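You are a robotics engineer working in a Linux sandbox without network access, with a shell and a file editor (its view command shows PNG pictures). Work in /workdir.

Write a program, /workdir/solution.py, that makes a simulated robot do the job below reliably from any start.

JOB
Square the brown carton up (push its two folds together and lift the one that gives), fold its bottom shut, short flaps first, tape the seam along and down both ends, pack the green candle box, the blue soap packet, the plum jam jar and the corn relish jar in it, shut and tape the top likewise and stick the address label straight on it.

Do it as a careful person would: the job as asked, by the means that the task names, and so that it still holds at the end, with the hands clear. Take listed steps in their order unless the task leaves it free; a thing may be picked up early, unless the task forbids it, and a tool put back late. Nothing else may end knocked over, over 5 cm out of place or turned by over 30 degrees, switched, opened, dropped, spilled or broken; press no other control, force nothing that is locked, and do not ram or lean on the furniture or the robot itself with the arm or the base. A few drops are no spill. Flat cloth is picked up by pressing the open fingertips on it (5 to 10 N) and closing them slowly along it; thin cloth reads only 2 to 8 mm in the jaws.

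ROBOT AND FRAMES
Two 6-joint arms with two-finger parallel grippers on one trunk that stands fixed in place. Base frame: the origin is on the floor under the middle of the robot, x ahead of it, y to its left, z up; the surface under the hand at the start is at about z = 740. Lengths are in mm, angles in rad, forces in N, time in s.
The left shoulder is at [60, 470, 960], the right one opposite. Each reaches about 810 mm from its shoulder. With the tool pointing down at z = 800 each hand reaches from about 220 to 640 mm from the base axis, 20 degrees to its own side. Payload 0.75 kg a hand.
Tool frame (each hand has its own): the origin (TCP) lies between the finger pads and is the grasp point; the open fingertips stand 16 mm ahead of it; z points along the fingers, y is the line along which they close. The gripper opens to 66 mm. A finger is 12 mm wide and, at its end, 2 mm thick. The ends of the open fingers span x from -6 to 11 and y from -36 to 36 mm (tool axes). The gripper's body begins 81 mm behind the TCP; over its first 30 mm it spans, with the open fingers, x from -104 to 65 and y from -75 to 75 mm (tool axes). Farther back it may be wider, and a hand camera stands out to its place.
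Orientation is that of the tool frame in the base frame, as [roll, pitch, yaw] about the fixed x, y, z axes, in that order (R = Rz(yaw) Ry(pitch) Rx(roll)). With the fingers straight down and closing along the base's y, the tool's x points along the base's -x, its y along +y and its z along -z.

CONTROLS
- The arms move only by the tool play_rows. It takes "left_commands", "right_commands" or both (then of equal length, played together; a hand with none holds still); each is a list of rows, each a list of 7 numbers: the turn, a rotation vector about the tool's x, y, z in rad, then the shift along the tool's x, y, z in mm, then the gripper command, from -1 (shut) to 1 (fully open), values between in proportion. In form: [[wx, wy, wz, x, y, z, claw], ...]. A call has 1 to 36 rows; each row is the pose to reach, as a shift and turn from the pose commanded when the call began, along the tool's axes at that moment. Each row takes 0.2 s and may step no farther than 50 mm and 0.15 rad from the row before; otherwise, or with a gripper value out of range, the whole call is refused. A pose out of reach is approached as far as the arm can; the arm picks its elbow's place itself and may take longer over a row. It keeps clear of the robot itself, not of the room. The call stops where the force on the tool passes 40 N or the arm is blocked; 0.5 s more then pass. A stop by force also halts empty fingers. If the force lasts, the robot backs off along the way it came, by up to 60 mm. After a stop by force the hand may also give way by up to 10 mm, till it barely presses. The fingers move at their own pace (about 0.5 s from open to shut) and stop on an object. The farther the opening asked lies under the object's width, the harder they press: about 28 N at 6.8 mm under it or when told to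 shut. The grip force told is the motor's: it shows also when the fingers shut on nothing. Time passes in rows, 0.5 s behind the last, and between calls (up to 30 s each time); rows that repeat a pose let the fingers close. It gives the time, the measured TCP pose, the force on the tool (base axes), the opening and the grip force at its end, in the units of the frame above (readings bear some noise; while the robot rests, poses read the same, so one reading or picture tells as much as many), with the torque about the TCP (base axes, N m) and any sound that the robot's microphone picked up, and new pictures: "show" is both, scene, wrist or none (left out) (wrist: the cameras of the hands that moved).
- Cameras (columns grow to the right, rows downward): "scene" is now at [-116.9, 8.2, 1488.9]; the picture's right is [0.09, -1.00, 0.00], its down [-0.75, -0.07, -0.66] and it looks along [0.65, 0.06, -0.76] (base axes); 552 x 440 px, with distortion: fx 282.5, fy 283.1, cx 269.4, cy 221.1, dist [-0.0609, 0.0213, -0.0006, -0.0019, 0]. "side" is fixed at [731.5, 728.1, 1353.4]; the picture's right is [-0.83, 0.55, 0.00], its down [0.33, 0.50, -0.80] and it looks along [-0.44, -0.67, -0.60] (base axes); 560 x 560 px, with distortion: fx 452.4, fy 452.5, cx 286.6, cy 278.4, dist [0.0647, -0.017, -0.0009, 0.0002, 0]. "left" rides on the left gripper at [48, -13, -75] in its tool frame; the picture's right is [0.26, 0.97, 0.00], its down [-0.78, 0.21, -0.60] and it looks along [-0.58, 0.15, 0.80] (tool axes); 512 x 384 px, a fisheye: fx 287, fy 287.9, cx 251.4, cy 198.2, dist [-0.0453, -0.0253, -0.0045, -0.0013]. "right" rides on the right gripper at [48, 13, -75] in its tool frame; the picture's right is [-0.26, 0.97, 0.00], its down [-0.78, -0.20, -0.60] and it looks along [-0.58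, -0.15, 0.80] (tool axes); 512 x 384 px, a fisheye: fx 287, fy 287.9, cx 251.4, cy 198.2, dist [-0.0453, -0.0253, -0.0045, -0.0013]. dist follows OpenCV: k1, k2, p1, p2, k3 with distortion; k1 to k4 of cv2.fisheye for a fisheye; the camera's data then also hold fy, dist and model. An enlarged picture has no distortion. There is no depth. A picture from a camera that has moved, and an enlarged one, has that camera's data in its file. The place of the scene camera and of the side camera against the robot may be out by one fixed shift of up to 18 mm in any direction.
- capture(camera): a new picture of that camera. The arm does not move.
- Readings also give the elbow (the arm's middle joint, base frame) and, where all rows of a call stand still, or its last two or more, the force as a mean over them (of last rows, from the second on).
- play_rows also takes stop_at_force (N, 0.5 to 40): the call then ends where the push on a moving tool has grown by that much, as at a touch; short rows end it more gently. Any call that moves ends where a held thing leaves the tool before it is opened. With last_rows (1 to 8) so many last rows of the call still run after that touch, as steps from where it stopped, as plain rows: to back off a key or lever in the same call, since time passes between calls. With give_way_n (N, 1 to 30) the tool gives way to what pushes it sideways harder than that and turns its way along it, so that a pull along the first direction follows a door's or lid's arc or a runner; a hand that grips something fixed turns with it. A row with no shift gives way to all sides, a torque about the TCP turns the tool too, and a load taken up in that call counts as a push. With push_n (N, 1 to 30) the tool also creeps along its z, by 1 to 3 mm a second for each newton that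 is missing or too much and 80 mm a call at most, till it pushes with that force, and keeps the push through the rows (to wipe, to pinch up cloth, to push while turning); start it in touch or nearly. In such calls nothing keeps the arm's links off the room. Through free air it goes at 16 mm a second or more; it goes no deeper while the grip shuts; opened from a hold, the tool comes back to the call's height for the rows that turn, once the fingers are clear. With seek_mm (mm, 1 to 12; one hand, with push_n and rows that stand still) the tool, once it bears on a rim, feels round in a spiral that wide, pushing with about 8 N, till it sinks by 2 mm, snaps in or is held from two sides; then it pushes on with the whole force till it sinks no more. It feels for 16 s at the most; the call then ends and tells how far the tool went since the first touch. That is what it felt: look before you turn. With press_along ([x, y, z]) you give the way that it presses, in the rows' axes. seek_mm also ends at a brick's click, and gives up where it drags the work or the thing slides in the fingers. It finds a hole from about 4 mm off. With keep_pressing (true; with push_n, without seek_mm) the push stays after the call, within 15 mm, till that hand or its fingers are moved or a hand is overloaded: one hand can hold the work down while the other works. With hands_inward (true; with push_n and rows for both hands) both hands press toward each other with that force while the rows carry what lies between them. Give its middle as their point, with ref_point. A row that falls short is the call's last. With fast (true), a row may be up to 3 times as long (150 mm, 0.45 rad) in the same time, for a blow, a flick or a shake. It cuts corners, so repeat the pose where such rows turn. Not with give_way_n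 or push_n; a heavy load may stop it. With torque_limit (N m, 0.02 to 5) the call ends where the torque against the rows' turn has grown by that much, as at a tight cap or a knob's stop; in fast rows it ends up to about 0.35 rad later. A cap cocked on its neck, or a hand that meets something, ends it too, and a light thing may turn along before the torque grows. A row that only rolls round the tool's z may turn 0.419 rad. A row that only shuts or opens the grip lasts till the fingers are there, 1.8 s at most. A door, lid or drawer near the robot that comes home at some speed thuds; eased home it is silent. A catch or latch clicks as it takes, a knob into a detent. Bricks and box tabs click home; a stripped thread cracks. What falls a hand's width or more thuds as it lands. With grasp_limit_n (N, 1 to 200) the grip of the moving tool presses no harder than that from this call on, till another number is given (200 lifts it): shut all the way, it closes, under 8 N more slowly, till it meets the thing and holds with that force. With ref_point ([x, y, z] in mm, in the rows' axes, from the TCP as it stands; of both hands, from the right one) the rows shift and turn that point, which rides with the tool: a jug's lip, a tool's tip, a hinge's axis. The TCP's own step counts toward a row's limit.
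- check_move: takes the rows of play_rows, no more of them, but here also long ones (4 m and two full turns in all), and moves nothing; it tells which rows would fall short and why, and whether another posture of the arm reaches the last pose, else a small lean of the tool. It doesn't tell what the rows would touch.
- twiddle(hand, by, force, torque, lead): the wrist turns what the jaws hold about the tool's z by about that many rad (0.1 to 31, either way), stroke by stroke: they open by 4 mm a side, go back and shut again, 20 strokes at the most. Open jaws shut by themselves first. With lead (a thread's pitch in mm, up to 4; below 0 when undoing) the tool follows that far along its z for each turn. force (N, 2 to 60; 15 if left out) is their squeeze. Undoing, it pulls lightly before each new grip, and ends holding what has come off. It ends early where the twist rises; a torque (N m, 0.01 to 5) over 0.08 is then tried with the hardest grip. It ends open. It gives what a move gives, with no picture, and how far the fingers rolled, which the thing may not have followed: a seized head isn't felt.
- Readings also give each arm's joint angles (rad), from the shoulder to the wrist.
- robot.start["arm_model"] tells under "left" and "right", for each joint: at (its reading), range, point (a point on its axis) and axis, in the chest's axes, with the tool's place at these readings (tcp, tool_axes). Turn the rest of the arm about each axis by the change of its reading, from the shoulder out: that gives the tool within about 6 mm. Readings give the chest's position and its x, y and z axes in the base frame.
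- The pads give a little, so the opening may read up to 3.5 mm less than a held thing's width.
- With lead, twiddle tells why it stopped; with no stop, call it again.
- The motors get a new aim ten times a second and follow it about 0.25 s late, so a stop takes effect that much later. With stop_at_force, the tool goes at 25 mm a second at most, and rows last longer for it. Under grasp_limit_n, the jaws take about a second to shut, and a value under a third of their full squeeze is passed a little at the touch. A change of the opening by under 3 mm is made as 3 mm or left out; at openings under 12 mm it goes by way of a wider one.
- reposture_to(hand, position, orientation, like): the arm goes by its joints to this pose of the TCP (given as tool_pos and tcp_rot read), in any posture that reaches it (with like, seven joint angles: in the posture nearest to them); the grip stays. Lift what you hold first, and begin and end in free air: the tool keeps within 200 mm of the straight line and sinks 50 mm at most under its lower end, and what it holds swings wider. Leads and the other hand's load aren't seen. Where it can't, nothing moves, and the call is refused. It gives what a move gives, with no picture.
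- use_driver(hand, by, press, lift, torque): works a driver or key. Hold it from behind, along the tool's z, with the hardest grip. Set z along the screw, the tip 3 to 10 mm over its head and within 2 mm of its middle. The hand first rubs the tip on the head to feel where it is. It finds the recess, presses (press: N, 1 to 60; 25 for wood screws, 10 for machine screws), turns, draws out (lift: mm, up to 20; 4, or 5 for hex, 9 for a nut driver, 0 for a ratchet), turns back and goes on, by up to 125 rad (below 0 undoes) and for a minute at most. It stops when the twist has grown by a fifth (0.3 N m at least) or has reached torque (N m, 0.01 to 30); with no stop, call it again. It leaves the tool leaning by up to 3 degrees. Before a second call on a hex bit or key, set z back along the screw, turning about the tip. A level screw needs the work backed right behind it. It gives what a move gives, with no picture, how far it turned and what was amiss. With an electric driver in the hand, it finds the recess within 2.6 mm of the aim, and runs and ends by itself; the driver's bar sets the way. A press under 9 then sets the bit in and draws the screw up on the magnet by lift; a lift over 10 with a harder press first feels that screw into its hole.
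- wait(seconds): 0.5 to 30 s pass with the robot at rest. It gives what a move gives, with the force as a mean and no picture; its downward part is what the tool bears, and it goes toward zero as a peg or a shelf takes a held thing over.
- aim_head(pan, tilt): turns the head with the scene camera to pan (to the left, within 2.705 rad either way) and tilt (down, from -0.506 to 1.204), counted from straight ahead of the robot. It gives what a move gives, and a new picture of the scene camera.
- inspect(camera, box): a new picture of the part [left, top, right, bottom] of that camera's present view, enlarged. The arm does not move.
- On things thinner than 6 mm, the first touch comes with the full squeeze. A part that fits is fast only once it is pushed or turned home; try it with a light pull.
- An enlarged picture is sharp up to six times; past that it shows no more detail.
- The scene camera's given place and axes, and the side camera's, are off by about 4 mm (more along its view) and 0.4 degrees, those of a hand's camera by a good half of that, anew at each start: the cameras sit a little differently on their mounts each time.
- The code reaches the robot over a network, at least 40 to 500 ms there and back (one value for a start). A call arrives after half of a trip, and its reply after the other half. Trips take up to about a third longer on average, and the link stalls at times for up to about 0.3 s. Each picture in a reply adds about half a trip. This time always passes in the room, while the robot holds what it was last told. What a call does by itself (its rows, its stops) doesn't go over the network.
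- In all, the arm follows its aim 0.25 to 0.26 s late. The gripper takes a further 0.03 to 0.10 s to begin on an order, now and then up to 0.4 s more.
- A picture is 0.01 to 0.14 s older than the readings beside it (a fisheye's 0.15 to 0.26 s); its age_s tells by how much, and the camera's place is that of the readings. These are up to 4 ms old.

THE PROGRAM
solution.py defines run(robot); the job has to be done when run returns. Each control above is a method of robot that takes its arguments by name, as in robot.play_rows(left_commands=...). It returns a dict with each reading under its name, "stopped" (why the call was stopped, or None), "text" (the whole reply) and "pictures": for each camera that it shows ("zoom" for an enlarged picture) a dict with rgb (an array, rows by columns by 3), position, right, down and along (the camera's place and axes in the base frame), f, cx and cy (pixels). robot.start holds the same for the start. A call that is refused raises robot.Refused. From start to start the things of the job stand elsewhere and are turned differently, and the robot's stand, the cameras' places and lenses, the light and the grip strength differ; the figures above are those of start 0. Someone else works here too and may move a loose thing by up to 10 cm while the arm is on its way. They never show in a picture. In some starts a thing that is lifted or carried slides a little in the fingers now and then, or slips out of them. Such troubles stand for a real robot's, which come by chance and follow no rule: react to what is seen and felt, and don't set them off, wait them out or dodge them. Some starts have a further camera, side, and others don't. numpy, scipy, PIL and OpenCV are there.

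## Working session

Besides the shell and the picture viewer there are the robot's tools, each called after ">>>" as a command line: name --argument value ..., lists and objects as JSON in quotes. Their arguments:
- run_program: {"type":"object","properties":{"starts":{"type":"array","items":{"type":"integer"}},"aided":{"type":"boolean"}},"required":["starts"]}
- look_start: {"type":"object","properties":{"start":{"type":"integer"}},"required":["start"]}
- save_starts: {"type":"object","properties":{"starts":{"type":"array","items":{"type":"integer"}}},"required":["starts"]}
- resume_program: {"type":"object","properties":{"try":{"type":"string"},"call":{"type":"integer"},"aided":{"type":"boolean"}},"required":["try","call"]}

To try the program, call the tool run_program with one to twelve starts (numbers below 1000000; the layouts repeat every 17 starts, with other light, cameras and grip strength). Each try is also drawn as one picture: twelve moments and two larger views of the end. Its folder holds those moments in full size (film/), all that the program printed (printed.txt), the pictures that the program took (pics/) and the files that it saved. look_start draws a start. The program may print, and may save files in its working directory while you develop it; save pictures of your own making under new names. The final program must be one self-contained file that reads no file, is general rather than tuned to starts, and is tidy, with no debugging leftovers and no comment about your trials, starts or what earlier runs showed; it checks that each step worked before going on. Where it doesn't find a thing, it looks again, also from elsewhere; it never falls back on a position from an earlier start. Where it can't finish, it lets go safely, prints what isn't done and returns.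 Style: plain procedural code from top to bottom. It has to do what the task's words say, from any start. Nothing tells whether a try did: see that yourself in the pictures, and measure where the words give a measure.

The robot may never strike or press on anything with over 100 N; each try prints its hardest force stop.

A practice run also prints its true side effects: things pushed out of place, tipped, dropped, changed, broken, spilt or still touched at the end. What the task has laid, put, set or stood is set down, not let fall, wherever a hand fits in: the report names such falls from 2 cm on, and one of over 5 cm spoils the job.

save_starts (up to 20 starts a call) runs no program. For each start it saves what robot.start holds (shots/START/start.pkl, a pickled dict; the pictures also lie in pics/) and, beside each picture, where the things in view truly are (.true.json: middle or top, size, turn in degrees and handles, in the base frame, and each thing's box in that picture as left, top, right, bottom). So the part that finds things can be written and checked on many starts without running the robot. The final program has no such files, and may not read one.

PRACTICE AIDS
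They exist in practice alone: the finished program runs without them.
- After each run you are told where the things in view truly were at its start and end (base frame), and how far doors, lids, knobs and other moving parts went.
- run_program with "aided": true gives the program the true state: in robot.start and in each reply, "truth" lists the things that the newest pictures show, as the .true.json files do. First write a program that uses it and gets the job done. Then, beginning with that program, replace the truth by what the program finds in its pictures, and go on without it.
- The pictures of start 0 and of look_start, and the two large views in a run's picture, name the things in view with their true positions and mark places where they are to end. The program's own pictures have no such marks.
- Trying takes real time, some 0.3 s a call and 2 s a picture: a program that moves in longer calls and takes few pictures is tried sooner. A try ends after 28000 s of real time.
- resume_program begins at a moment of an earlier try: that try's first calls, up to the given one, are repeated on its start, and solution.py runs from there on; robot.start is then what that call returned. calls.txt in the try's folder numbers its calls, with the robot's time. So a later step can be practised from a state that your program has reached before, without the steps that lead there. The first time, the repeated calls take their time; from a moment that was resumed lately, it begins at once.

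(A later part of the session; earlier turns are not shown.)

```bash
cd /workdir && cat core.py
```

```text
"""Make up a carton, pack it, tape it shut and label it.

Lengths are in mm and angles in degrees; only joint angles are in rad.
A key is what a hand is to reach: (position, axes, opening of the jaws).
"""
import cv2
import numpy as np
from scipy.spatial.transform import Rotation

HANDS = ('left', 'right')
SIDE = {'left': 1.0, 'right': -1.0}
X, Y, Z = np.eye(3)
TABLE = 740.0
OPEN = 66.0
LIMITS = np.array([[-3.0, 3.0], [-1.78, 1.19], [0.07, 3.07],
                   [-3.0, 3.0], [-1.80, 2.16], [-3.0, 3.0]])
ELBOW = np.array([59.55, 0.0, 300.0])
UPPER_ARM, FOREARM, HAND = np.linalg.norm(ELBOW), 300.0, 199.7
CRANK = np.arctan2(ELBOW[0], ELBOW[2])
STIFFNESS = np.array([150, 265, 265, 60, 90, 22])  # N m per rad

LINK = {}   # the robot and its last reply
ARM = {}    # for each hand: its aim, its command and what it carries
WORLD = {}  # what has been seen


class Trouble(Exception):
    """A step did not work."""


# ---------------------------------------------------------------- geometry

def sind(a):
    return np.sin(np.radians(a))


def cosd(a):
    return np.cos(np.radians(a))


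def unit(v):
    return np.asarray(v, float) / np.linalg.norm(v)


def turn(axis, degrees):
    return Rotation.from_rotvec(unit(axis) * np.radians(degrees)).as_matrix()


def about_z(rad):
    c, s = np.cos(rad), np.sin(rad)
    return np.array([[c, -s, 0], [s, c, 0], [0, 0, 1.0]])


def about_y(rad):
    c, s = np.cos(rad), np.sin(rad)
    return np.array([[c, 0, s], [0, 1.0, 0], [-s, 0, c]])


def rotvec(R):
    return Rotation.from_matrix(R).as_rotvec()


def angle_between(A, B):
    return np.degrees(np.arccos(np.clip((np.trace(A.T @ B) - 1) / 2, -1, 1)))


def heading(yaw):
    return np.array([cosd(yaw), sind(yaw), 0.0])


def yaw_of(v):
    return np.degrees(np.arctan2(v[1], v[0]))


def axes(z, y):
    """Tool axes with the fingers along z, closing as nearly as can be along y."""
    z = unit(z)
    y = unit(y - z * (y @ z))
    return np.column_stack([np.cross(y, z), y, z])


def leaning(toward, lean, flip=1):
    """Fingers down, tips leaning one way and side by side; flip=1 turns the camera that way."""
    return axes(toward * sind(lean) - Z * cosd(lean), flip * np.cross(toward, Z))


def tips_at(point, R, opening, finger=0):
    """The key that puts one fingertip (finger=1 or -1, along y) or their middle at a point."""
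    return point - R @ [2, finger * (opening / 2 + 1), 16], R, opening


def shifted(key, shift, opening=None):
    return key[0] + shift, key[1], key[2] if opening is None else opening


def blend(a, b, t):
    R = a[1] @ Rotation.from_rotvec(rotvec(a[1].T @ b[1]) * t).as_matrix()
    return a[0] + (b[0] - a[0]) * t, R, b[2]


def divide(paths, step, bend):
    """Cut paths that are played together into steps of at most that length and angle."""
    out = {h: [] for h in paths}
    for i in range(1, len(next(iter(paths.values())))):
        size = max(max(np.linalg.norm(p[i][0] - p[i - 1][0]) / step,
                       angle_between(p[i][1], p[i - 1][1]) / bend) for p in paths.values())
        n = max(1, int(np.ceil(size - 1e-6)))
        for h, p in paths.items():
            out[h] += [blend(p[i - 1], p[i], (j + 1) / n) for j in range(n)]
    return out


# -------------------------------------------------------------- kinematics

def shoulder(hand):
    return np.array([60.0, 470.0 * SIDE[hand], 960.0])


def forward(hand, q):
    s = -SIDE[hand]
    waist = about_z(s * q[0])
    fore = waist @ about_y(q[1] + q[2])
    R = fore @ about_z(s * q[3]) @ about_y(q[4]) @ about_z(s * q[5])
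    return shoulder(hand) + waist @ about_y(q[1]) @ ELBOW + FOREARM * fore[:, 2] + HAND * R[:, 2], R


def joint_margin(q):
    return min((q - LIMITS[:, 0]).min(), (LIMITS[:, 1] - q).min())


def postures(hand, position, R):
    """The joint angles, within their ranges, that give this pose."""
    s = -SIDE[hand]
    w = position - HAND * R[:, 2] - shoulder(hand)
    d = np.linalg.norm(w)
    if not 60 < d < UPPER_ARM + FOREARM - 1:
        return []
    waist = np.arctan2(w[1], w[0])
    pitch = np.arctan2(np.hypot(w[0], w[1]), w[2])
    upper = pitch - CRANK - np.arccos((UPPER_ARM**2 + d * d - FOREARM**2) / (2 * UPPER_ARM * d))
    fore = pitch + np.arccos((FOREARM**2 + d * d - UPPER_ARM**2) / (2 * FOREARM * d))
    M = (about_z(waist) @ about_y(fore)).T @ R
    found = [np.array([s * waist, upper, fore - upper, s * np.arctan2(k * M[1, 2], k * M[0, 2]),
                       k * np.arccos(np.clip(M[2, 2], -1, 1)),
                       s * np.arctan2(k * M[2, 1], -k * M[2, 0])]) for k in (1, -1)]
    return [q for q in found if joint_margin(q) > 0]


def inverse(hand, position, R, near):
    return min(postures(hand, position, R), key=lambda q: np.abs(q - near).sum(), default=None)


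def levers(hand, q):
    """How many metres the TCP moves for a radian of each joint."""
    return np.array([forward(hand, q + d)[0] for d in np.eye(6) / 1000]) - forward(hand, q)[0]


def softness(q):
    """How far each joint trails its command through friction, and how far it sags."""
    reach = UPPER_ARM * np.sin(q[1] + CRANK) + FOREARM * np.sin(q[1] + q[2])
    return (np.array([4, 11 + 0.021 * reach, 9.5, 4, 6, 4]) / 1000,
            np.array([0, 0.07 * (reach - 235), 0, 0, 3, 0]) / 1000)


# ---------------------------------------------------------------- readings

def joints(hand):
    return np.delete(np.array(LINK['reply'][hand + '_joint angles'], float), 2) + ARM[hand]['offset']


def reading(hand):
    reply = LINK['reply']
    return (np.array(reply[hand + '_tool_pos'], float),
            Rotation.from_euler('xyz', reply[hand + '_tcp_rot']).as_matrix())


def pose(hand):
    """Where the hand truly is: its reading, put right for the joints' offsets."""
    (position, R), true = reading(hand), forward(hand, joints(hand))
    read = forward(hand, joints(hand) - ARM[hand]['offset'])
    return position + true[0] - read[0], true[1] @ read[1].T @ R


def gap(hand):
    return LINK['reply'][hand + '_finger_gap']


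def aim(hand):
    return ARM[hand]['aim']


def lag(hand, direction):
    """How far the hand stays behind its aim: a measure of how hard it presses."""
    return (aim(hand)[0] - pose(hand)[0]) @ direction


def push(hand, direction):
    return -np.array(LINK['reply'][hand + '_contact_force']) @ direction


def give(hand, direction):
    """How many mm the hand gives way to a newton."""
    return 1000 * np.sum((levers(hand, ARM[hand]['q']) @ direction)**2 / STIFFNESS)


def read_posture(hand):
    q = inverse(hand, *pose(hand), joints(hand))
    return joints(hand) if q is None else q


# ------------------------------------------------------------------ motion

def adopt(hand):
    """Take the measured pose for the commanded one, as the robot does after a stop."""
    arm, q = ARM[hand], read_posture(hand)
    friction, sag = softness(q)
    arm.update(command=reading(hand), aim=(*pose(hand), arm['aim'][2]), q=q, target=q + arm['bias'],
               slack=np.clip((sag - arm['bias']) / friction, -1, 1))


def connect(robot):
    LINK.update(robot=robot, reply=robot.start)
    for hand in HANDS:
        ARM[hand] = {'aim': (None, None, OPEN), 'bias': np.zeros(6), 'offset': np.zeros(6),
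                     'friction': np.array([1, 1, 0.8, 1, 0.9, 1]), 'load': None, 'force': np.zeros(3)}
        adopt(hand)


def commands_for(hand, keys):
    """Commands that lead the soft joints through the keys, and the arm's state after them."""
    arm = dict(ARM[hand])
    out = [(*arm['command'], arm['aim'][2])]
    for position, R, opening in keys:
        q = inverse(hand, position, R, arm['q'])
        if q is None or np.abs(q - arm['q']).max() > 0.7:
            raise Trouble(f'the {hand} hand cannot reach {position.round()}')
        target = q + arm['bias']
        slack = np.clip(arm['slack'] + (target - arm['target']) / 0.001, -1, 1)
        arm.update(q=q, target=target, slack=slack, aim=(position, R, opening))
        friction, sag = softness(q)
        strain = levers(hand, q) @ arm['force'] / STIFFNESS if arm['force'].any() else 0
        lead = arm['friction'] * friction * slack - sag + strain
        out.append((*forward(hand, target - arm['offset'] + lead), opening))
    return out, arm


def play(keys, step=25.0, bend=6.0, **options):
    """Move through {hand: [key, ...]}, by at most step mm and bend degrees a row."""
    count = max(len(k) for k in keys.values())
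    wanted = divide({h: [aim(h), *k, *[k[-1]] * (count - len(k))] for h, k in keys.items()},
                    step, bend)
    planned = {h: commands_for(h, k) for h, k in wanted.items()}
    path = divide({h: p[0] for h, p in planned.items()}, 49.0, 8.45)
    total = len(next(iter(path.values())))
    size = int(np.ceil(total / np.ceil(total / 36)))
    ARM.update({h: p[1] for h, p in planned.items()})
    for first in range(0, total, size):
        rows = {}
        for h in path:
            p0, R0 = ARM[h]['command']
            part = path[h][first:first + size]
            rows[h + '_commands'] = [[*map(float, (*rotvec(R0.T @ R), *R0.T @ (p - p0))),
                                      float(np.clip(w / 33 - 1, -1, 1))] for p, R, w in part]
            ARM[h]['command'] = part[-1][:2]
        reply = LINK['reply'] = LINK['robot'].play_rows(**rows, **options)
        LINK['heard'] = LINK.get('heard', '') + ''.join(
            line for line in reply['text'].split('\n') if 'heard' in line)
        short = [h for h in path if h + ' hand out of reach' in reply['text']]
        for h in path if reply['stopped'] else short:
            adopt(h)
        if short:
            raise Trouble(f'the {short[0]} hand fell short')
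        if reply['stopped']:
            if 'held thing' not in reply['stopped'] or any(ARM[h]['load'] is not None for h in path):
                raise Trouble(reply['stopped'])
            row = first + int(reply['stopped'].split('row ')[1].split()[0].strip(':')) - 1
            return play({h: k[row * len(k) // total:] for h, k in wanted.items()},
                        step, bend, **options)


def move(hand, *keys, **options):
    play({hand: keys}, **options)


def nudge(hand, shift, opening=None, **options):
    move(hand, shifted(aim(hand), shift, opening), **options)


def withdraw(hand, distance, **options):
    nudge(hand, -distance * aim(hand)[1][:, 2], **options)


def jaws(hand, opening, **options):
    move(hand, *[shifted(aim(hand), 0, opening)] * 3, **options)


def settle(*hands):
    """Correct the joints until the hands stand where they are aimed.

    What a joint is off after it has turned back is half put down to its friction.
    """
    before = {h: ARM[h]['slack'] for h in hands}
    for _ in range(3):
        off = [h for h in hands if np.linalg.norm(pose(h)[0] - aim(h)[0]) > 1.6
               or angle_between(pose(h)[1], aim(h)[1]) > 1.2]
        if not off:
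            return
        for hand in off:
            arm, error = ARM[hand], ARM[hand]['q'] - read_posture(hand)
            error[np.abs(error) < 0.0015] = 0
            share, before[hand] = np.where(arm['slack'] * before[hand] < 0, 0.5, 0.05), arm['slack']
            bias = np.clip(arm['bias'] + (1 - share) * error, -0.04, 0.04)
            arm.update(friction=np.clip(arm['friction'] + share * error * arm['slack'] / softness(arm['q'])[0], 0.4, 1.5),
                       bias=bias, target=arm['q'] + bias, slack=np.where(error, np.sign(error), arm['slack']))
        play({h: [aim(h)] for h in off})


def rest(hand):
    """Aim at where the hand is, so that the joints' friction holds it there."""
    command = ARM[hand]['command']
    adopt(hand)
    ARM[hand].update(command=command, slack=np.zeros(6))
    move(hand, aim(hand))


def feel(directions, reach, step=3.0):
    """Step along {hand: direction} until each hand meets something; say whether they did."""
    def effort(hand):
        return np.array([lag(hand, directions[hand]) / 3.5, push(hand, directions[hand]) / 7])

    least = {h: effort(h) for h in directions}
    for _ in range(int(reach / step)):
        play({h: [shifted(aim(h), step * directions[h])] for h in least})
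        least = {h: np.minimum(e, effort(h)) for h, e in least.items()}
        for hand in [h for h, e in least.items() if (effort(h) - e).sum() > 1.5]:
            del least[hand]
            rest(hand)
        if not least:
            break
    return not least


def bear(hand, force, direction=-Z):
    """Press with that many newtons, also through the moves that follow, until ease is called."""
    for _ in range(6):
        lack = force - push(hand, direction)
        if abs(lack) < 2.5:
            return
        ARM[hand]['force'] = np.clip(ARM[hand]['force'] @ direction + 0.8 * lack, -20, force + 12) * direction
        move(hand, aim(hand))


def ease(*hands):
    for hand in hands:
        ARM[hand]['force'] = np.zeros(3)


# ---------------------------------------------------------------- planning

def block(centre, size, R=np.eye(3)):
    return np.asarray(centre, float), np.asarray(size, float) / 2, R


def distance_to_block(points, thing):
    centre, half, R = thing
    d = np.abs((points - centre) @ R) - half
    return np.linalg.norm(np.maximum(d, 0), axis=-1) + np.minimum(d.max(-1), 0)


ROOM = {'table': block([500, 0, TABLE - 100], [2000, 3000, 200]),
        'stand': block([-5, 0, 790], [400, 1400, 116])}


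def hand_balls(opening):
    """Balls (x, y, z, radius) that stand for the hand, in tool axes."""
    finger = ((-3, 2, 13, 3), (8, 2, 13, 3), (-5, 4, 0, 6), (9, 4, 0, 6), (-10, 7, -20, 8),
              (11, 7, -20, 8), (-17, 13, -42, 10), (13, 13, -42, 10), (0, 12, -62, 16))
    balls = [(x, s * (opening / 2 + y), z, r) for s in (1, -1) for x, y, z, r in finger]
    balls += [(x, s * y, -87, 14) for s in (1, -1) for x in (-10, 10) for y in (12, 37, 62)]
    balls += [(49, 0, -75, 16), (-45, 0, -110, 15), (-76, 0, -103, 25), (-100, 0, -103, 25),
              (0, 0, -122, 33), (0, 0, -160, 33), (0, 0, -200, 33)]
    return np.array(balls, float)


def hand_room(key, thing):
    """How far the hand keeps from a block."""
    balls = hand_balls(key[2])
    return (distance_to_block(key[0] + balls[:, :3] @ key[1].T, thing) - balls[:, 3]).min()


def arm_balls(hand, Q, opening):
    """Centres and radii of the balls that stand for the arm and its load in the postures Q."""
    Q, s = np.atleast_2d(Q), -SIDE[hand]
    upper = Rotation.from_euler('ZY', np.c_[s * Q[:, 0], Q[:, 1]])
    fore = Rotation.from_euler('ZY', np.c_[s * Q[:, 0], Q[:, 1] + Q[:, 2]])
    R = (fore * Rotation.from_euler('ZYZ', np.c_[s * Q[:, 3], Q[:, 4], s * Q[:, 5]])).as_matrix()
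    elbow = (shoulder(hand) + upper.apply(ELBOW))[:, None]
    wrist = elbow + fore.apply(FOREARM * Z)[:, None]
    balls = hand_balls(opening)
    if ARM[hand]['load'] is not None:
        balls = np.vstack([balls, ARM[hand]['load']])
    t = np.arange(1, 7)[None, :, None] / 6
    centres = [wrist + np.einsum('nij,mj->nmi', R, balls[:, :3] + HAND * Z),
               wrist + (elbow - wrist) * t, elbow + (shoulder(hand) - elbow) * t[:, :3]]
    return np.concatenate(centres, 1), np.r_[balls[:, 3], 40, 40, 28, 28, 30, 40, 35, 35, 35]


def clearances(hand, Q, opening, skip=()):
    """For each thing, how far the arm keeps from it in each of the postures Q."""
    centres, radii = arm_balls(hand, Q, opening)
    out = {}
    for name, thing in {**ROOM, **WORLD['blocks']}.items():
        if name not in skip:
            out[name] = (distance_to_block(centres, thing) - radii).min(1)
    if 'arm' not in skip:
        other = HANDS[hand == 'left']
        theirs, their_radii = arm_balls(other, ARM[other]['q'], aim(other)[2])
        d = np.linalg.norm(centres[:, :, None] - theirs, axis=3) - radii[:, None] - their_radii
        out['arm'] = d.min((1, 2)) - 10
    return out


def clearance(hand, Q, opening, skip=()):
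    return np.array(list(clearances(hand, Q, opening, skip).values()))


def trace(hand, keys, q):
    """The postures along the keys from q on, or None where the arm cannot follow."""
    out = [q]
    for position, R, _ in divide({hand: keys}, 30, 7)[hand]:
        q = inverse(hand, position, R, out[-1])
        if q is None or np.abs(q - out[-1]).max() > 0.6:
            return None
        out.append(q)
    return np.array(out)


def rate(hand, options, skip=('carton', 'arm'), held=False):
    """Of some lists of keys, the one with most to spare: its marks, number and first posture.

    With held, the arm has to begin in the kind of posture that it has now.
    """
    found = [(-1000, None, None)]
    for i, keys in enumerate(options):
        for q in postures(hand, *keys[0][:2]) if keys else ():
            change = np.abs(q - ARM[hand]['q'])
            Q = None if held and change[3:].max() > 1.5 else trace(hand, keys, q)
            if Q is None:
                continue
            room = clearances(hand, Q, max(k[2] for k in keys), skip)
            room['table'] = 2.5 * room['table'] + 15
            room = np.min(list(room.values()))
            spare = min(0.2, *map(joint_margin, Q))
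            bent = min(0.35, np.abs(Q[:, 4]).min(), 1.5 * (Q[:, 2].min() - CRANK))
            found.append((50 * spare + 30 * bent + min(room, 15) - 0.25 * change.sum() - 0.1 * i, i, q))
    return max(found, key=lambda f: f[0])


def choose(hand, options, skip=('carton', 'arm'), held=False):
    _, number, q = rate(hand, options, skip, held)
    if q is None:
        raise Trouble(f'the {hand} hand cannot get at its work')
    return number, q


def room_along(hand, keys, thing):
    """How far the arm keeps from a thing along the keys."""
    Q = trace(hand, keys, choose(hand, [keys])[1])
    return clearances(hand, Q, max(k[2] for k in keys))[thing].min()


def joint_line(a, b):
    """Postures from a to b; while the wrist is nearly straight, it is the only joint to move."""
    nodes = [a, b]
    if a[4] * b[4] < 0 or abs(a[4]) < 0.1:
        q = a if abs(a[4]) < 0.25 else a + (b - a) * a[4] / (a[4] - b[4])
        nodes[1:1] = [np.r_[q[:4], np.clip(end[4], -0.25, 0.25), q[5]] for end in (a, b)]
    line = np.vstack([np.linspace(p, q, int(max(*np.abs(q - p) / 0.07, np.abs(q - p)[:3].sum() / 0.1)) + 2)[1:]
                      for p, q in zip(nodes, nodes[1:])])
    return line[np.abs(line[:, 4]) > 0.001]


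def free_way(hand, goal, opening):
    """Postures that lead round the things to the goal posture."""
    start, rng, best = ARM[hand]['q'], np.random.default_rng(0), None
    room_start, room_goal = clearance(hand, [start, goal], opening).T[:, :, None] - 2
    for i in range(500):
        spread = min(0.5, 0.1 + i / 300) * np.array([0.7, 0.6, 0.7, 1, 1, 1])
        vias = [np.clip(start + (goal - start) * t + rng.normal([0, -0.15, 0, 0, 0, 0], spread),
                        LIMITS[:, 0] + 0.1, LIMITS[:, 1] - 0.1)
                for t in ([], [0.5], [0.1, 0.9])[min(i, 1 + i % 2)]]
        nodes = [start, *vias, goal]
        path = np.vstack([joint_line(a, b) for a, b in zip(nodes, nodes[1:])])
        need = np.minimum(25, np.minimum(room_start + 60 * np.abs(path - start).max(1),
                                         room_goal + 60 * np.abs(path - goal).max(1)))
        lack = max(0, (need - clearance(hand, path, opening)).max())
        twist = np.abs(np.diff(path[:, 3]))[np.abs(path[1:, 4]) < 0.2].sum()
        cost = len(path) + 20 * lack + 8 * twist
        if best is None or cost < best[0]:
            best = cost, lack, path
        if best[1] == 0 and (i == 0 or i > 40):
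            break
    if best[1] > 15:
        raise Trouble(f'no free way for the {hand} hand')
    return best[2]


def travel(hand, goal, opening, step=48):
    """Go round the things to the goal posture."""
    ARM[hand]['bias'] = np.zeros(6)
    for _ in range(5):
        path = free_way(hand, goal, max(opening, aim(hand)[2]))
        try:
            move(hand, *[(*forward(hand, q), opening) for q in path], step=step, bend=8)
        except Trouble as trouble:
            if 'fell short' not in str(trouble):
                raise
        if np.abs(joints(hand) - goal).max() < 0.3:
            return
        ARM[hand]['q'] = read_posture(hand)
    raise Trouble(f'the {hand} arm does not take the posture')


def approach(options, look, skip=('carton', 'arm')):
    """Bring each hand to the start of its best list of keys, look again, and return the lists.

    options gives each hand a function that makes the lists from what was last seen.
    """
    for _ in range(4):
        picked = {}
        for hand, make in options.items():
            lists = make()
            picked[hand], q = choose(hand, lists, skip)
            travel(hand, q, lists[picked[hand]][0][2])
        look()
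        keys = {hand: make()[picked[hand]] for hand, make in options.items()}
        if all(k and np.linalg.norm(k[0][0] - aim(h)[0]) < 18 and trace(h, k, ARM[h]['q']) is not None
               for h, k in keys.items()):
            play({h: k[:1] for h, k in keys.items()})
            settle(*keys)
            return keys
    raise Trouble('the work does not stay put')


def bend_elbow(hand):
    """An outstretched arm has to be drawn in by its joints."""
    q = joints(hand) - ARM[hand]['offset']
    q = q + (0.8 - q[2]) * np.array([0, -0.6, 1, 0, -0.4, 0])
    position, R = forward(hand, q)
    LINK['reply'] = LINK['robot'].reposture_to(hand=hand, position=position.tolist(), like=np.insert(q, 2, 0).tolist(),
                                               orientation=Rotation.from_matrix(R).as_euler('xyz').tolist())
    adopt(hand)


def park(*hands):
    """Stand clear of the work and of the head camera's view."""
    for hand in hands:
        if joints(hand)[2] < CRANK + 0.18:
            bend_elbow(hand)
        out = heading(15 * SIDE[hand])
        position = shoulder(hand) + 260 * out + 130 * Z
        q = max(postures(hand, position, leaning(out, 0, -1)), key=joint_margin)
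        travel(hand, q, aim(hand)[2])
```

```bash
cd /workdir && cat work4.py work5.py model.py
```

```text
# ------------------------------------------------------ the top and the label

LABEL_PLACE = -39.0  # across the carton


def far_flap_keys(azimuth, lean, flip):
    """The shut left fingers fold the far flap and hold it on their own side of the seam."""
    R = slanting(azimuth, lean, flip)
    keys = [tips_at(on_short_flap(1, b, r, fold), R, 0)
            for fold, b, r in ((0, 0, 66), (25, 0, 62), (45, 5, 58), (70, 18, 56), (90, 28, 55), (102, 28, 55))]
    return [shifted(keys[0], 25 * box_axes()[0] + 8 * Z), *keys, shifted(keys[-1], 110 * Z + 10 * box_axes()[1])]


def shut_top():
    """The goods lie under the far flap, so that one is held until the back flap covers it."""
    for _ in range(2):
        if abs(yaw_of(WORLD['box']['u']) - taping_place()[1]) > 7:
            turn_to(taping_place()[1])
    keys = approach({'left': lambda: [far_flap_keys(azimuth, lean, flip) for azimuth in (215, 235)
                                      for lean in (35, 28) for flip in (1, -1)],
                     'right': lambda: [creasing_keys(-1, 0, 170, roll, flip)
                                       for roll in (0, 10, -10, -20) for flip in (1, -1)]}, look_at_carton)
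    half = len(keys['right']) // 2 + 1
    play({h: k[1:7] for h, k in keys.items()}, step=6)
    set_box(folds=[-40, 95, -40, 92])
    note('short flaps'); peek()
    move('right', *keys['right'][7:half], step=6)
    move('right', *keys['right'][half:], step=10)
    back = approach({'right': lambda: [back_flap_keys(-45)]}, look_at_carton, ('carton',))['right']
    move('right', *back[1:-5], step=7)
    set_box(folds=[-40, 90, 88, 92])
    note('back flap'); peek()
    move('left', keys['left'][-1], step=15)
    front = approach({'left': lambda: front_flap_options(-45)}, look_at_carton)['left']
    move('left', *front[1:], step=7)
    hold_seam(back[-5:])


def label_key(centre, yaw, slant, flip, tilt, opening):
    """The key that has the flat label by the right corner of its free end."""
    right, ahead = heading(yaw), heading(yaw + 90)
    R = axes((ahead * sind(slant) - right * cosd(slant)) * cosd(tilt) - Z * sind(tilt), flip * Z)
    return tips_at(centre - 43 * ahead + 16 * right, R, opening)


def labelling_keys(slant, tilt, flip):
    centre, yaw = WORLD['things']['address label']
    pinch, ahead = label_key(centre, yaw, slant, flip, tilt, 36), heading(yaw + 90)
    there = label_key(at(0, LABEL_PLACE, 0), yaw_of(WORLD['box']['u']) - 90, slant, flip, 4, 0)
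    return [shifted(pinch, -45 * pinch[1][:, 2] * [1, 1, 0] - 15 * ahead), pinch, shifted(pinch, 10 * Z - 10 * ahead, 0),
            shifted(pinch, 40 * Z - 20 * ahead, 0), shifted(pinch, 130 * Z - 20 * ahead, 0),
            shifted(there, 110 * Z), shifted(there, 75 * Z), shifted(there, 10 * Z)]


def pressing_options():
    """Two left fingertips press on each quarter of the label."""
    places = [at(a, LABEL_PLACE + b, -6) for a, b in ((28, 10), (-28, 10), (-28, -20), (28, -20))]
    return [[tips_at(place + up * Z, R, 27) for place in places for up in (32, 0, 32)]
            for R in (slanting(-90, lean, flip) for lean in (15, 25, 35) for flip in (1, -1))]


def label_slip(centre, yaw):
    """See how the label, which droops from the fingers, is shifted and turned from where it should be."""
    def model(x):
        ends = np.cumsum([-57 * Y, *[28.5 * turn(X, -share * x[3]) @ Y for share in (0, 0.7, 1.1, 1.25)]], 0)
        strips = np.array([[end + 38 * s * X for end in ends[i:i + 2] for s in (1, -1)] for i in range(4)])
        return list(centre + [x[0], x[1], 0] + strips @ (turn(Z, yaw + x[2]) @ turn(Y, x[4])).T)

    picture = zoom(centre, 140)
    x, _, match = fit(picture, evidence(picture, like_paper(picture)), model, [0, 0, 0, 24, -4], [8, 8, 8, 6, 2],
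                      (40, 30, 20, 12, 8, 5, 4, 4))
    log('   label in hand', x, round(match, 2))
    if match < 0.3:
        raise Trouble('the label is not in the fingers')
    return np.append(x[:2] - np.clip(x[:2], -5, 5), 0), x[2]


def check_label():
    picture, yaw = look_at_carton(), yaw_of(WORLD['box']['u']) - 90
    up = (RIM['upright'] + 2 - TABLE - LOOKS['address label'][1]) * Z
    x, match, _ = locate(picture, 2 * like_paper(picture) - 1, lambda x: [thing_parts('address label', x)[0] + up],
                         [(*at(0, LABEL_PLACE, 0)[:2], yaw + more) for more in (0, -15, 15)], [30, 30, 15], 40)
    log('   label on top', where(np.r_[x[:2], 0])[:2], round(x[2] - yaw, 1), round(match, 2))
    if match < 0.5 or abs(x[2] - yaw) > 8:
        raise Trouble('the label is not straight on the carton')


def lay_label():
    """The right hand lays the label down from its far end on; the left one holds it while the right lets go."""
    park('left')
    keys = approach({'right': lambda: [labelling_keys(slant, tilt, flip) for tilt in (10, 22, 30)
                                       for slant in (25, 10, 40, 2) for flip in (1, -1)]},
                    lambda: look_at('address label'), ('carton', 'arm', 'feeder'))['right']
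    planned, yaw = at(0, LABEL_PLACE, 0), yaw_of(WORLD['box']['u'])
    move('right', keys[1], step=10)
    settle('right'); see_label('at')
    jaws('right', 0); note('shut')
    move('right', *keys[2:5], step=10)
    move('right', *keys[5:7], step=16)
    settle('right'); see_label('over')
    shift, twist = label_slip(planned + 75 * Z, yaw - 90)
    look_at_carton()
    u, n = box_axes()
    R = turn(Z, yaw_of(u) - yaw - twist)
    laid = at(0, LABEL_PLACE, 0) + R @ (keys[7][0] - planned - shift), R @ keys[7][1], 0
    move('right', *[shifted(laid, (up - 10) * Z + up**2 / 170 * u) for up in (70, 55, 40, 25, 10)], step=6); see_label('up 10')
    press = approach({'left': pressing_options}, look_at_carton, ('carton',))['left']
    move('left', press[1], step=8)
    bear('left', 14); see_label('held')
    move('right', shifted(aim('right'), 8 * Z, 16), shifted(aim('right'), 8 * Z, 16))
    withdraw('right', 60, step=8); see_label('gone')
    park('right')
    ease('left')
    move('left', press[2], step=10)


def press_label():
    keys = approach({'left': pressing_options}, look_at_carton)['left']
    for i in range(0, len(keys), 3):
        move('left', *keys[i:i + 2], step=10)
        bear('left', 11)
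        ease('left')
        move('left', keys[i + 2], step=15)
    withdraw('left', 50)
    park('left'); see_label('end')
    check_label()


# ------------------------------------------------------------ the whole job

def set_down():
    """Put what the left hand holds back where it was taken."""
    if not WORLD['held'] or gap('left') < 12:
        return
    name, keys = WORLD['held']
    if name in GOODS:
        nudge('left', max(0, keys[1][0][2] + 200 - aim('left')[0][2]) * Z)
        travel('left', choose('left', [keys[:2]])[1], 0)
        move('left', shifted(keys[1], Z, 0), step=12)
        let_go(keys[1][2])
    else:
        (a, b, c), (u, n) = where(pose('left')[0] + pose('left')[1] @ WORLD['hold'][0]), box_axes()
        nudge('left', (c < 3 and abs(a) > 110) * np.sign(a) * max(0, 150 - abs(a)) * u)
        nudge('left', (a > 130) * max(0, 130 - b) * n)
        nudge('left', max(0, 50 - c) * Z)
        put_gun_back()
    set_thing(name, [*WORLD['things'][name][0][:2], WORLD['things'][name][1]])


def give_up_load():
    """What cannot be put back is lowered until something bears it."""
    if WORLD['held']:
        name, WORLD['held'], ARM['left']['load'] = WORLD['held'][0], None, None
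        set_thing(name, [*WORLD['things'][name][0][:2], WORLD['things'][name][1]])
        if gap('left') > 12:
            feel({'left': -Z}, 400, 5)


def back_off(hand):
    if aim(hand)[2] == 0 and gap(hand) > 1:
        jaws(hand, min(OPEN, gap(hand) + 25))
    withdraw(hand, 30, step=10)
    nudge(hand, 50 * Z, step=15)


def stand_back():
    """After a mishap, stop pressing, let go and take the hands clear, as far as that can be done."""
    ease(*HANDS)
    for act, *arguments in ((back_off, 'right'), *[(set_down,)] * 3, (give_up_load,), (back_off, 'left'),
                            (park, 'right'), (park, 'left')):
        try:
            act(*arguments)
        except (Trouble, LINK['robot'].Refused) as trouble:
            print(trouble)


def look_again():
    """Find the carton, in any of the states that a mishap may have left it in, and the loose things."""
    yaws = range(-45, 46, 15)
    set_box(**likeliest(zoom(WORLD['blocks']['carton'][0], 400), [{}, *WORLD['doubts']], yaws))
    look_at_carton(yaws, reach=200, hands_free=True)
    look_at_goods()


def attempt(step, *arguments):
    """Each step can be begun again from what the cameras show."""
    WORLD['doubts'] = []
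    for mishaps in range(6):
        try:
            if mishaps and 'station' in WORLD:
                look_again()
            return step(*arguments)
        except Exception as trouble:
            print(f'{step.__name__}: {trouble}'); log_trouble(trouble)
            stand_back()
    raise Trouble('given up')


def seal():
    """Shut the long flaps and tape them, unless that is done; tape over what is left bare."""
    if WORLD['taped'] != WORLD['box']['state']:
        if WORLD['box']['folds'][0] < 0:
            shut_top()
        else:
            fold_long_flaps()
        tape_seam()
    for passes in range(3):
        bare = bare_places()
        if not bare.any():
            return look_at_goods()
        if bare.mean() > 0.6:
            WORLD['taped'] = None
        if passes == 2 or not WORLD['taped']:
            raise Trouble('the tape does not cover the seam and both ends')
        look_at_goods()
        hold_taped_seam()
        tape_seam()


def turn_top_up():
    if bottom_is_up():
        set_box(state='standing', folds=[90, 92, 90, 92])
        clear_goods()
        if yaw_of(WORLD['box']['u']) > 39:
            turn_to(STATION_YAW)
        turn_over()
        if bottom_is_up():
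            raise Trouble('the carton has not turned over')
    set_box(state='upright', folds=[0, 0, 0, 0])
    look_at_carton()


JOB = {'finding the things': [(survey,), (calibrate,)],
       'squaring the carton up': [(open_carton,)],
       'shutting and taping the bottom': [(fold_bottom_short_flaps,), (turn_for_taping,), (seal,)],
       'turning the carton over': [(turn_top_up,), (turn_for_taping,), (spread_flaps,)],
       **{f'packing the {name}': [(pack, name)] for name in PLACES},
       'shutting and taping the top': [(seal,)],
       'sticking the label on': [(lay_label,), (press_label,)]}


def run(robot):
    connect(robot)
    WORLD.update(blocks={}, things={}, held=None, taped=None)
    for done, steps in enumerate(JOB.values()):
        try:
            for step in steps:
                attempt(*step)
        except Trouble:
            print('Not done:', ', '.join(list(JOB)[done:]))
            return
    print('The carton is packed, taped and labelled.')


# --------------------------------------------------------------- the carton
# Carton axes: u runs along the long walls (away from the right arm), n across them
# (toward the left arm). A point (a, b, c) is counted from the middle of the upper opening.

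LONG, SHORT, HIGH, FLAP, CARD = 240.0, 170.0, 101.0, 85.0, 3.5
RIM = {'standing': TABLE + FLAP + HIGH + 1, 'upright': TABLE + HIGH + 2}
GOODS = {'green candle box': (100, 40, 40), 'blue soap packet': (70, 45, 30),
         'plum jam jar': (52, 52, 67), 'corn relish jar': (52, 52, 67)}


def box_axes():
    u = WORLD['box']['u']
    return u, np.cross(Z, u)


def set_box(**changes):
    """Note how the carton is: its state, its middle on the table, u and the walls' angle."""
    box = WORLD.setdefault('box', {})
    box.update(changes)
    box['middle'] = np.r_[box['middle'][:2], TABLE]
    u, n = box_axes()
    length = LONG + SHORT * abs(cosd(box['wall'])) + 2 * CARD
    width = SHORT * sind(box['wall']) + 2 * CARD
    if box['state'] == 'lying':
        size = np.array([length, HIGH + 2 * FLAP, width])
    else:
        folds = np.array(box['folds'])
        size = np.array([length, width - 2 * FLAP * min(0, *sind(folds)),
                         RIM[box['state']] - TABLE + FLAP * max(0, *cosd(folds))])
    WORLD['blocks']['carton'] = block(box['middle'] + Z * size[2] / 2, size, np.c_[u, n, Z])


def at(a, b, c):
    u, n = box_axes()
    return WORLD['box']['middle'] + a * u + b * n + (RIM[WORLD['box']['state']] - TABLE + c) * Z


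def where(point):
    return np.array([*box_axes(), Z]) @ (point - at(0, 0, 0))


def on_long_flap(side, a, r, fold):
    """A point on a long flap's outer face, r from its crease; side=1 is the left arm's side."""
    return at(a, side * (SHORT / 2 + 1 - r * sind(fold) + 2 * cosd(fold)),
              r * cosd(fold) + 2 * sind(fold))


def on_short_flap(end, b, r, fold):
    """A point on a short flap's outer face, r from its crease; end=1 is the far end."""
    return at(end * (LONG / 2 - r * sind(fold) + 2 * cosd(fold)), b,
              r * cosd(fold) + 2 * sind(fold) - 4)


def slanting(azimuth, lean, flip):
    """Fingers down, their tips leaning the way that is turned from u toward n by azimuth."""
    return leaning(turn(Z, azimuth) @ WORLD['box']['u'], lean, flip)
```

```bash
cd /workdir && bash tmp/lg.sh 112 130 lay_label 220 | head -70; cat tmp/lg.sh; ls runs/112_start130
```

```text
[564 1050.4] ===== lay_label
[568 1067.2] saw address [400. -306. -123.] m 0.91 err [-7. 2. -0.]
[572 1071.8] at l: e=[-1.1 1.1 0.3] F=[4. 1. 2.] gap=66/0N r: e=[-0.7 1.2 -0.3] F=[-2. -2. 3.] gap=36/0N
[573 1071.8] label [-179. -285. -28.] -162 0 [814.0, 816.0]
[574 1071.8] !! ['stopped in row 2 (right hand): the force on the tool passed its limit at 49 N (the readings are from after the stop); the commanded pose is now the measured one']
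[574 1073.2] TROUBLE stopped in row 2 (right hand): the force on the tool passed its limit at 49 N (the readings are from after the stop); the commanded pose is now the measured one lay_label:2277 jaws:294 move:282 play:
[581 1087.4] marks [5993.]
[582 1087.4] look [367. 26.] yaw 39 wall 92 m 0.92 err [-2. 5. -0. 5.] 
[583 1087.4] saw tape [508. 442. -100.] m 0.70 err [-4. 0. 0.]
[587 1098.6] saw address [564. -139. -103.] m 0.14 err [279. 462. 38.]
[588 1098.6] saw address [642. -108. -100.] m 0.22 err [357. 493. 41.]
[589 1098.6] saw address [754. -77. -121.] m 0.21 err [469. 524. 20.]
[594 1121.4] saw address [305. -582. -141.] m 0.51 err [20. 19. -0.]
[598 1127.0] saw address [289. -545. -140.] m 0.37 err [4. 56. 1.]
[598 1127.0] TROUBLE the address label is not to be seen lay_label:2271 approach:535 <lambda>:2273 look_at:1097 look_for:1093
[605 1135.8] marks [5958.]
[606 1135.8] look [367. 26.] yaw 39 wall 92 m 0.92 err [-2. 5. -0. 5.] 
[607 1135.8] saw tape [508. 442. -100.] m 0.70 err [-4. 0. 0.]
[611 1152.7] saw address [563. -139. -103.] m 0.12 err [278. 462. 38.]
[612 1152.7] saw address [642. -108. -101.] m 0.22 err [357. 493. 40.]
[613 1152.7] saw address [643. -104. -100.] m 0.27 err [358. 497. 41.]
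[618 1175.4] saw address [304. -582. -141.] m 0.51 err [19. 19. -0.]
[622 1181.4] saw address [288. -544. -139.] m 0.37 err [3. 57. 2.]
[622 1181.4] TROUBLE the address label is not to be seen lay_label:2271 approach:535 <lambda>:2273 look_at:1097 look_for:1093
[629 1190.2] marks [5962.]
[630 1190.2] look [367. 26.] yaw 39 wall 92 m 0.92 err [-2. 5. -0. 5.] 
[631 1190.2] saw tape [508. 442. -100.] m 0.70 err [-4. 0. 0.]
[635 1207.1] saw address [568. -140. -103.] m 0.13 err [283. 461. 38.]
[636 1207.1] saw address [642. -108. -100.] m 0.22 err [357. 493. 41.]
[637 1207.1] saw address [749. -99. -90.] m 0.13 err [464. 502. 51.]
[642 1230.0] saw address [305. -582. -141.] m 0.53 err [20. 19. -0.]
[646 1235.6] saw address [289. -544. -139.] m 0.37 err [4. 57. 2.]
[646 1235.6] TROUBLE the address label is not to be seen lay_label:2271 approach:535 <lambda>:2273 look_at:1097 look_for:1093
[653 1244.4] marks [5972.]
[654 1244.4] look [367. 26.] yaw 39 wall 92 m 0.92 err [-2. 5. -0. 5.] 
[655 1244.4] saw tape [508. 442. -100.] m 0.71 err [-4. 0. 0.]
[659 1261.6] saw address [563. -138. -103.] m 0.13 err [278. 463. 38.]
[660 1261.6] saw address [642. -108. -100.] m 0.22 err [357. 493. 41.]
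[661 1261.6] saw address [754. -77. -122.] m 0.21 err [469. 524. 19.]
[666 1284.5] saw address [304. -582. -142.] m 0.52 err [19. 19. -1.]
[670 1290.2] saw address [289. -544. -139.] m 0.37 err [4. 57. 2.]
[670 1290.2] TROUBLE the address label is not to be seen lay_label:2271 approach:535 <lambda>:2273 look_at:1097 look_for:1093
[677 1299.0] marks [5947.]
[678 1299.0] look [367. 26.] yaw 39 wall 92 m 0.91 err [-2. 5. -0. 5.] 
[679 1299.0] saw tape [508. 442. -100.] m 0.71 err [-4. 0. 0.]
[683 1316.1] saw address [563. -139. -103.] m 0.14 err [278. 462. 38.]
[684 1316.1] saw address [642. -108. -100.] m 0.22 err [357. 493. 41.]
[685 1316.1] saw address [754. -77. -122.] m 0.22 err [469. 524. 19.]
[690 1339.0] saw address [309. -579. -154.] m 0.21 err [24. 22. -13.]
[694 1344.8] saw address [289. -544. -139.] m 0.38 err [4. 57. 2.]
[694 1344.8] TROUBLE the address label is not to be seen lay_label:2271 approach:535 <lambda>:2273 look_at:1097 look_for:1093
[700 1353.7] TROUBLE given up
[700 1353.7] END
[701 1353.7] true [369. 21.] yaw 39 wall 88 
[702 1353.7] true [369. 21.] yaw 39 wall 88 
#!/bin/bash
# lg.sh RUN START [FROM_STAGE] [WIDTH]
f=$(ls -d /workdir/runs/$(printf %03d $1)_start$2*|head -1)/log.txt
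sed -n "/===== ${3:-survey}/,\$p" $f | grep -v option | sed 's/np.float64//g; s/array//g; s/  */ /g; s/\[ /[/g; s/ [a-z][a-z]f=-\?0\b//g; s/z=\[740.0, 74[34].0\]//' | cut -c1-${4:-170}
calls.txt
film
film.png
forces.pkl
log.txt
pics
printed.txt
solution.py
state.pkl
truth.pkl
```

```bash
cd /workdir && cat tmp/pic.py | head -40; ls runs/112_start130/pics | awk -F_ '$1>=564 && $1<=600' | tr '\n' ' '; sed -n 570,577p runs/112_start130/calls.txt | cut -c1-600; cat dev.py
```

```text
"""pic.py RUN START COLS SCALE call... : montage of the zooms taken at those calls"""
import sys,glob; sys.path.insert(0,'/workdir/tmp'); from mont import mont
def files(run,start,calls):
    d=glob.glob(f'/workdir/runs/{int(run):03d}_start{start}')[0]; L=[l.split() for l in open(d+'/calls.txt')]
    cs=[int(l[0]) for l in L if l[3] in('inspect','capture','aim_head')]; fs=[f for f in sorted(glob.glob(d+'/pics/*.png')) if '/000_' not in f]
    m=dict(zip(cs[::-1],fs[::-1])); return [m[min(m,key=lambda k:abs(k-int(c)))] for c in calls]
if __name__=='__main__': mont(files(sys.argv[1],sys.argv[2],sys.argv[5:]),int(sys.argv[3]),'/workdir/tmp/m.png',float(sys.argv[4]))
574_zoom.json 574_zoom.png 576_zoom.json 576_zoom.png 582_zoom.json 582_zoom.png 585_zoom.json 585_zoom.png 589_zoom.json 589_zoom.png 591_zoom.json 591_zoom.png 570 1069.3 s play_rows
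571 1071.0 s play_rows
572 1071.8 s play_rows
573 1072.0 s inspect
574 1073.2 s play_rows
575 1074.5 s play_rows
576 1076.0 s play_rows
577 1077.2 s play_rows


# ================= development harness (never in the final program) =================
import pickle, base64, traceback
np.set_printoptions(precision=1, suppress=True, linewidth=200)
DRY = globals().get('DRY', False)
def wrap(degrees, period=360):
    return (degrees + period / 2) % period - period / 2


def log(*a):
    if DRY:
        if 'option' in str(a[0]): print(*a)
    else:
        with open('log.txt', 'a') as f: print(f"[{LINK.get('calls',0)} {LINK['reply']['time']}]", *a, file=f)
def save_state():
    if DRY: return
    with open('state.pkl', 'ab') as f: pickle.dump((LINK['calls'], pickle.dumps((ARM, {**WORLD, 'casts': CASTS}, ERRORS))), f)
class Counting:
    def __init__(s, robot): s._r = robot
    def __getattr__(s, n):
        f = getattr(s._r, n)
        if n in ('start', 'Refused'): return f
        def call(**kw):
            r = f(**kw); LINK['calls'] += 1
            if r.get('pictures'): LINK['last_truth'] = r.get('truth', [])
            x = [l[:170] for l in r['text'].split('\n') if l.startswith(('stopped', 'heard')) or any(w in l for w in ('leant', 'out of reach', 'short', 'block', 'hot', 'overload'))]
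            if x: log('!!', x)
            if n == 'play_rows' and not DRY:
                with open('forces.pkl', 'ab') as g: pickle.dump((LINK['calls'], {h: (ARM[h]['command'], r[h + '_joint angles'], r[h + '_tool_pos'], r[h + '_tcp_rot'], r[h + '_contact_force'], r[h + '_wrist_torque']) for h in HANDS}), g)
            if r.get('pictures') and not DRY:
                with open('truth.pkl', 'ab') as g: pickle.dump((LINK['calls'], LINK.get('stage'), r.get('truth', []), {h: (joints(h), gap(h), reading(h)) for h in HANDS}, {**WORLD.get('box', {}), 'errors': dict(ERRORS), 'hold': WORLD.get('hold'), 'things': dict(WORLD.get('things', {}))}), g)
            return r
        return call
def note(tag):
    if DRY: return
    log(tag, *[f"{h[0]}: e={pose(h)[0]-aim(h)[0]} F={np.array(LINK['reply'][h+'_contact_force']).round()} gap={gap(h):.0f}/{LINK['reply'][h+'_finger_force']:.0f}N" for h in HANDS])
_choose = choose
def choose(hand, options, skip=('carton', 'arm'), held=False):
    i, q = _choose(hand, options, skip, held); keys = options[i]; Q = trace(hand, keys, q)
    c = clearances(hand, Q, max(k[2] for k in keys), skip); c = {n: round(v.min()) for n, v in c.items() if v.min() < (5 if DRY else 15) and (n != 'table' or (LINK['stage'] == 'turn_over' and v.min() < -3)) and (n!='stand' or v.min()<-12)}
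    m = min(map(joint_margin, Q)); b = np.abs(Q[:, 4]).min()
    e = Q[:,2].min()-CRANK
    if DRY and not globals().get('VERBOSE'):
        w = {**{n.split()[-2 if ' ' in n else 0]: v for n, v in c.items() if v < 0}, **({'m': round(m, 2)} if m < 0.08 else {}), **({'q4': round(b, 2)} if b < 0.12 else {}), **({'el': round(e, 2)} if e < 0.25 else {})}
        LINK.setdefault('warn', {})[LINK['stage'] + ':' + hand[0] + (str(len(WORLD['blocks'])) + '+' * (ARM[hand]['load'] is not None) if 'pack' in LINK['stage'] else '')] = ','.join(f'{k}={v}' for k, v in w.items())
    else: log(f"   {LINK.get('stage')} {hand} option {i}/{len(options)} margin {m:.2f} q4 {b:.2f} elbow {e:.2f}", c)
    return i, q
def true_carton():
    T = {t['name']: t for t in LINK.get('last_truth', [])}
    if 'brown carton' not in T: return None
    t = T['brown carton']; state = WORLD['box']['state']
    s = ' '.join(''.join(w[0] for w in n.split()[2:]) + f"={v['now']:.0f}" for n, v in sorted(T.items()) if n.startswith('brown carton') and 'flap' in n and abs(v['now']) > 1.5 and (state != 'upright' or 'top' in n or abs(v['now'] - 90) > 3))
    ws = [abs(k - T['brown carton ' + w + ' wall']['now']) for w, k in (('left', 0), ('right', 0), ('back', 180)) if 'brown carton ' + w + ' wall' in T]
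    wall = ws[0] if ws else WORLD['box']['wall']; u = -heading(t['yaw']); c = np.array(t['centre'])
    if state == 'upright': u, wall = -u, 180 - wall
    m = c - 85 * cosd(wall) * u if t['tilt'] < 45 else c - 86.7 * (u * cosd(wall) + np.cross(Z, u) * sind(wall))
    return m, u, wall, (f"tilt={t['tilt']} z={t['foot_top_z'][0]:.0f} " if t['tilt'] not in (0, 90) or round(t['foot_top_z'][0]) not in (740, 741, 742, 825, 826) else '') + s
def saw_carton(x, match):
    t = true_carton()
    log(f"look {x[:2].round()} yaw {x[3]:.0f} wall {x[4]:.0f} m {match:.2f}", *(['err', np.r_[x[:2] - t[0][:2], wrap(x[3] - yaw_of(t[1])), x[4] - t[2]].round(), t[3]] if t else []))
def saw_thing(name, x, match):
    t = {t['name']: t for t in LINK.get('last_truth', [])}.get(name)
    log(f"   saw {name.split()[-2:][0]} {x.round()} m {match:.2f}", *(['err', np.r_[x[:2] - t['centre'][:2], 0 if 'jar' in name else wrap(x[2] - t['yaw'], 180)].round()] if t else []))
def saw_held(x, match, held):
    t = {t['name']: t for t in LINK.get('last_truth', [])}.get('red tape gun'); p, R = pose('left'); P = lambda v: p + R @ (x[:3] + held @ (v - GRIP)); M = np.array([*box_axes(), Z])
    if t: ec, eh = M @ (P(np.zeros(3)) - t['centre']), M @ (P(np.array([-93.3, -17.2, 0])) - t['handles'][0])
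    log(f'   held {x.round()} m {match:.2f} roller', where(P(ROLLER)).round(), *(['err c', ec.round(), 'h', eh.round()] if t else []))
def side_zoom(P, half):
    pic = WORLD.get('side')
    if pic is None: return zoom(P, half)
    c = project(pic, P); w = half * pic['f'] / np.linalg.norm(P - pic['position'])
    try: LINK['robot'].inspect(camera='side', box=[int(max(0, c[0] - w)), int(max(0, c[1] - w)), int(min(559, c[0] + w)), int(min(559, c[1] + w))])
    except LINK['robot'].Refused: LINK['calls'] += 0
def peek(side=False):
    if DRY: return
    (side_zoom if side else zoom)(WORLD['blocks']['carton'][0], 290); t = true_carton()
    if t: log(f'   true {t[0][:2].round()} yaw {yaw_of(t[1]):.0f} wall {t[2]:.0f}', t[3])
def run(robot):
    LINK['calls'] = globals().get('CALLS', 0); connect(Counting(robot)); WORLD.update(blocks={}, things={}, held=None, taped=None, doubts=[])
    if not DRY and 'side' in robot.start.get('pictures', {}): WORLD['side'] = {k: v for k, v in develop(robot.start, 'side').items() if k in ('position', 'f', 'middle', 'axes')}
    if 'SAVED' in globals():
        a, w, e = pickle.loads(base64.b64decode(SAVED)); ARM.update(a); WORLD.update(w); ERRORS.update(e); CASTS.update(w.get('casts', {}))
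    for stage in STAGES:
        LINK['stage'] = stage
        if not DRY: log('=====', stage); save_state()
        try: eval(stage) if '(' in stage else attempt(*eval(stage.rstrip('2') + ','))
        except Trouble as e:
            print('TROUBLE in', stage, e, [f.name+':'+str(f.lineno) for f in traceback.extract_tb(e.__traceback__)[2:]]); log('TROUBLE', e); return finish()
    if not DRY: log('===== end'); save_state(); print('done', LINK['reply']['time']); finish()
def log_trouble(e):
    t = ' '.join(f.name + ':' + str(f.lineno) for f in traceback.extract_tb(e.__traceback__)[1:]); log('TROUBLE', repr(e) if type(e) is not Trouble else e, t)
    if DRY: print(t)
def _staged(name):
    f = globals()[name]
    def g(*a):
        LINK['stage'] = name
        if not DRY: log('=====', name + '()' + ' ' * (WORLD['box']['state'] == 'upright' and name not in ('shut_top', 'turn_over')) + '#' * (WORLD['box']['state'] == 'upright' and name not in ('shut_top', 'turn_over'))); save_state()
        return f(*a)
    globals()[name] = g
for _n in 'free_carton square_up stand_up fold_long_flaps shut_top bring_gun take_gun tape_near_end tape_along tape_far_end put_gun_back turn_over'.split(): _staged(_n)
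def finish():
    if not DRY and 'carton' in WORLD['blocks']: log('END'); peek(); peek(True)
def check(hand, keys):
    Q = trace(hand, [aim(hand), *keys], ARM[hand]['q'])
    if Q is None: return
    c = clearances(hand, Q, 22, ('carton',)); c = {n: round(v.min()) for n, v in c.items() if v.min() < 10 and (n != 'stand' or v.min() < -12)}
    m = min(map(joint_margin, Q)); b = np.abs(Q[:, 4]).min()
    if min([0,*[v + 12 * (n in ('stand', 'arm')) - 10 * (n == 'leaflet') for n, v in c.items()]]) < -6 or m < 0.1 or b < 0.15 or Q[:,2].min()-CRANK < 0.35: log(f"   {LINK.get('stage')} option: check {where(keys[-1][0]+keys[-1][1]@WORLD['hold'][0]).round()} margin {m:.2f} q4 {b:.2f} elbow {Q[:,2].min()-CRANK:.2f}", c)
def see_roller(P=None):
    if not DRY: (zoom if P is not None and where(P)[0] < 0 else side_zoom)(pose('left')[0] + pose('left')[1] @ WORLD['hold'][0] if P is None else P, 130)
DRY_WIDTH = {'take_gun': 22}
def see_goods():
    if DRY: return
    for t in LINK['robot'].capture(camera='left').get('truth', []):
        if t['name'] in GOODS and t['name'] not in WORLD['blocks']: log('   in', t['name'], where(np.array(t['centre'])).round(), round(wrap(t['yaw'] - yaw_of(WORLD['box']['u']), 180)), t['tilt'])
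def see_label(tag):
    if DRY: return
    note(tag); (side_zoom if tag in ('end', 'up 40', 'up 10') else zoom)(pose('right')[0] if tag != 'end' else at(0, 0, 0), 130); t = {t['name']: t for t in LINK['last_truth']}.get('address label')
    if t: log('   label', where(np.array(t['centre'])).round(), round(t['yaw'] - yaw_of(WORLD['box']['u'])), t['tilt'], t['foot_top_z'])
```

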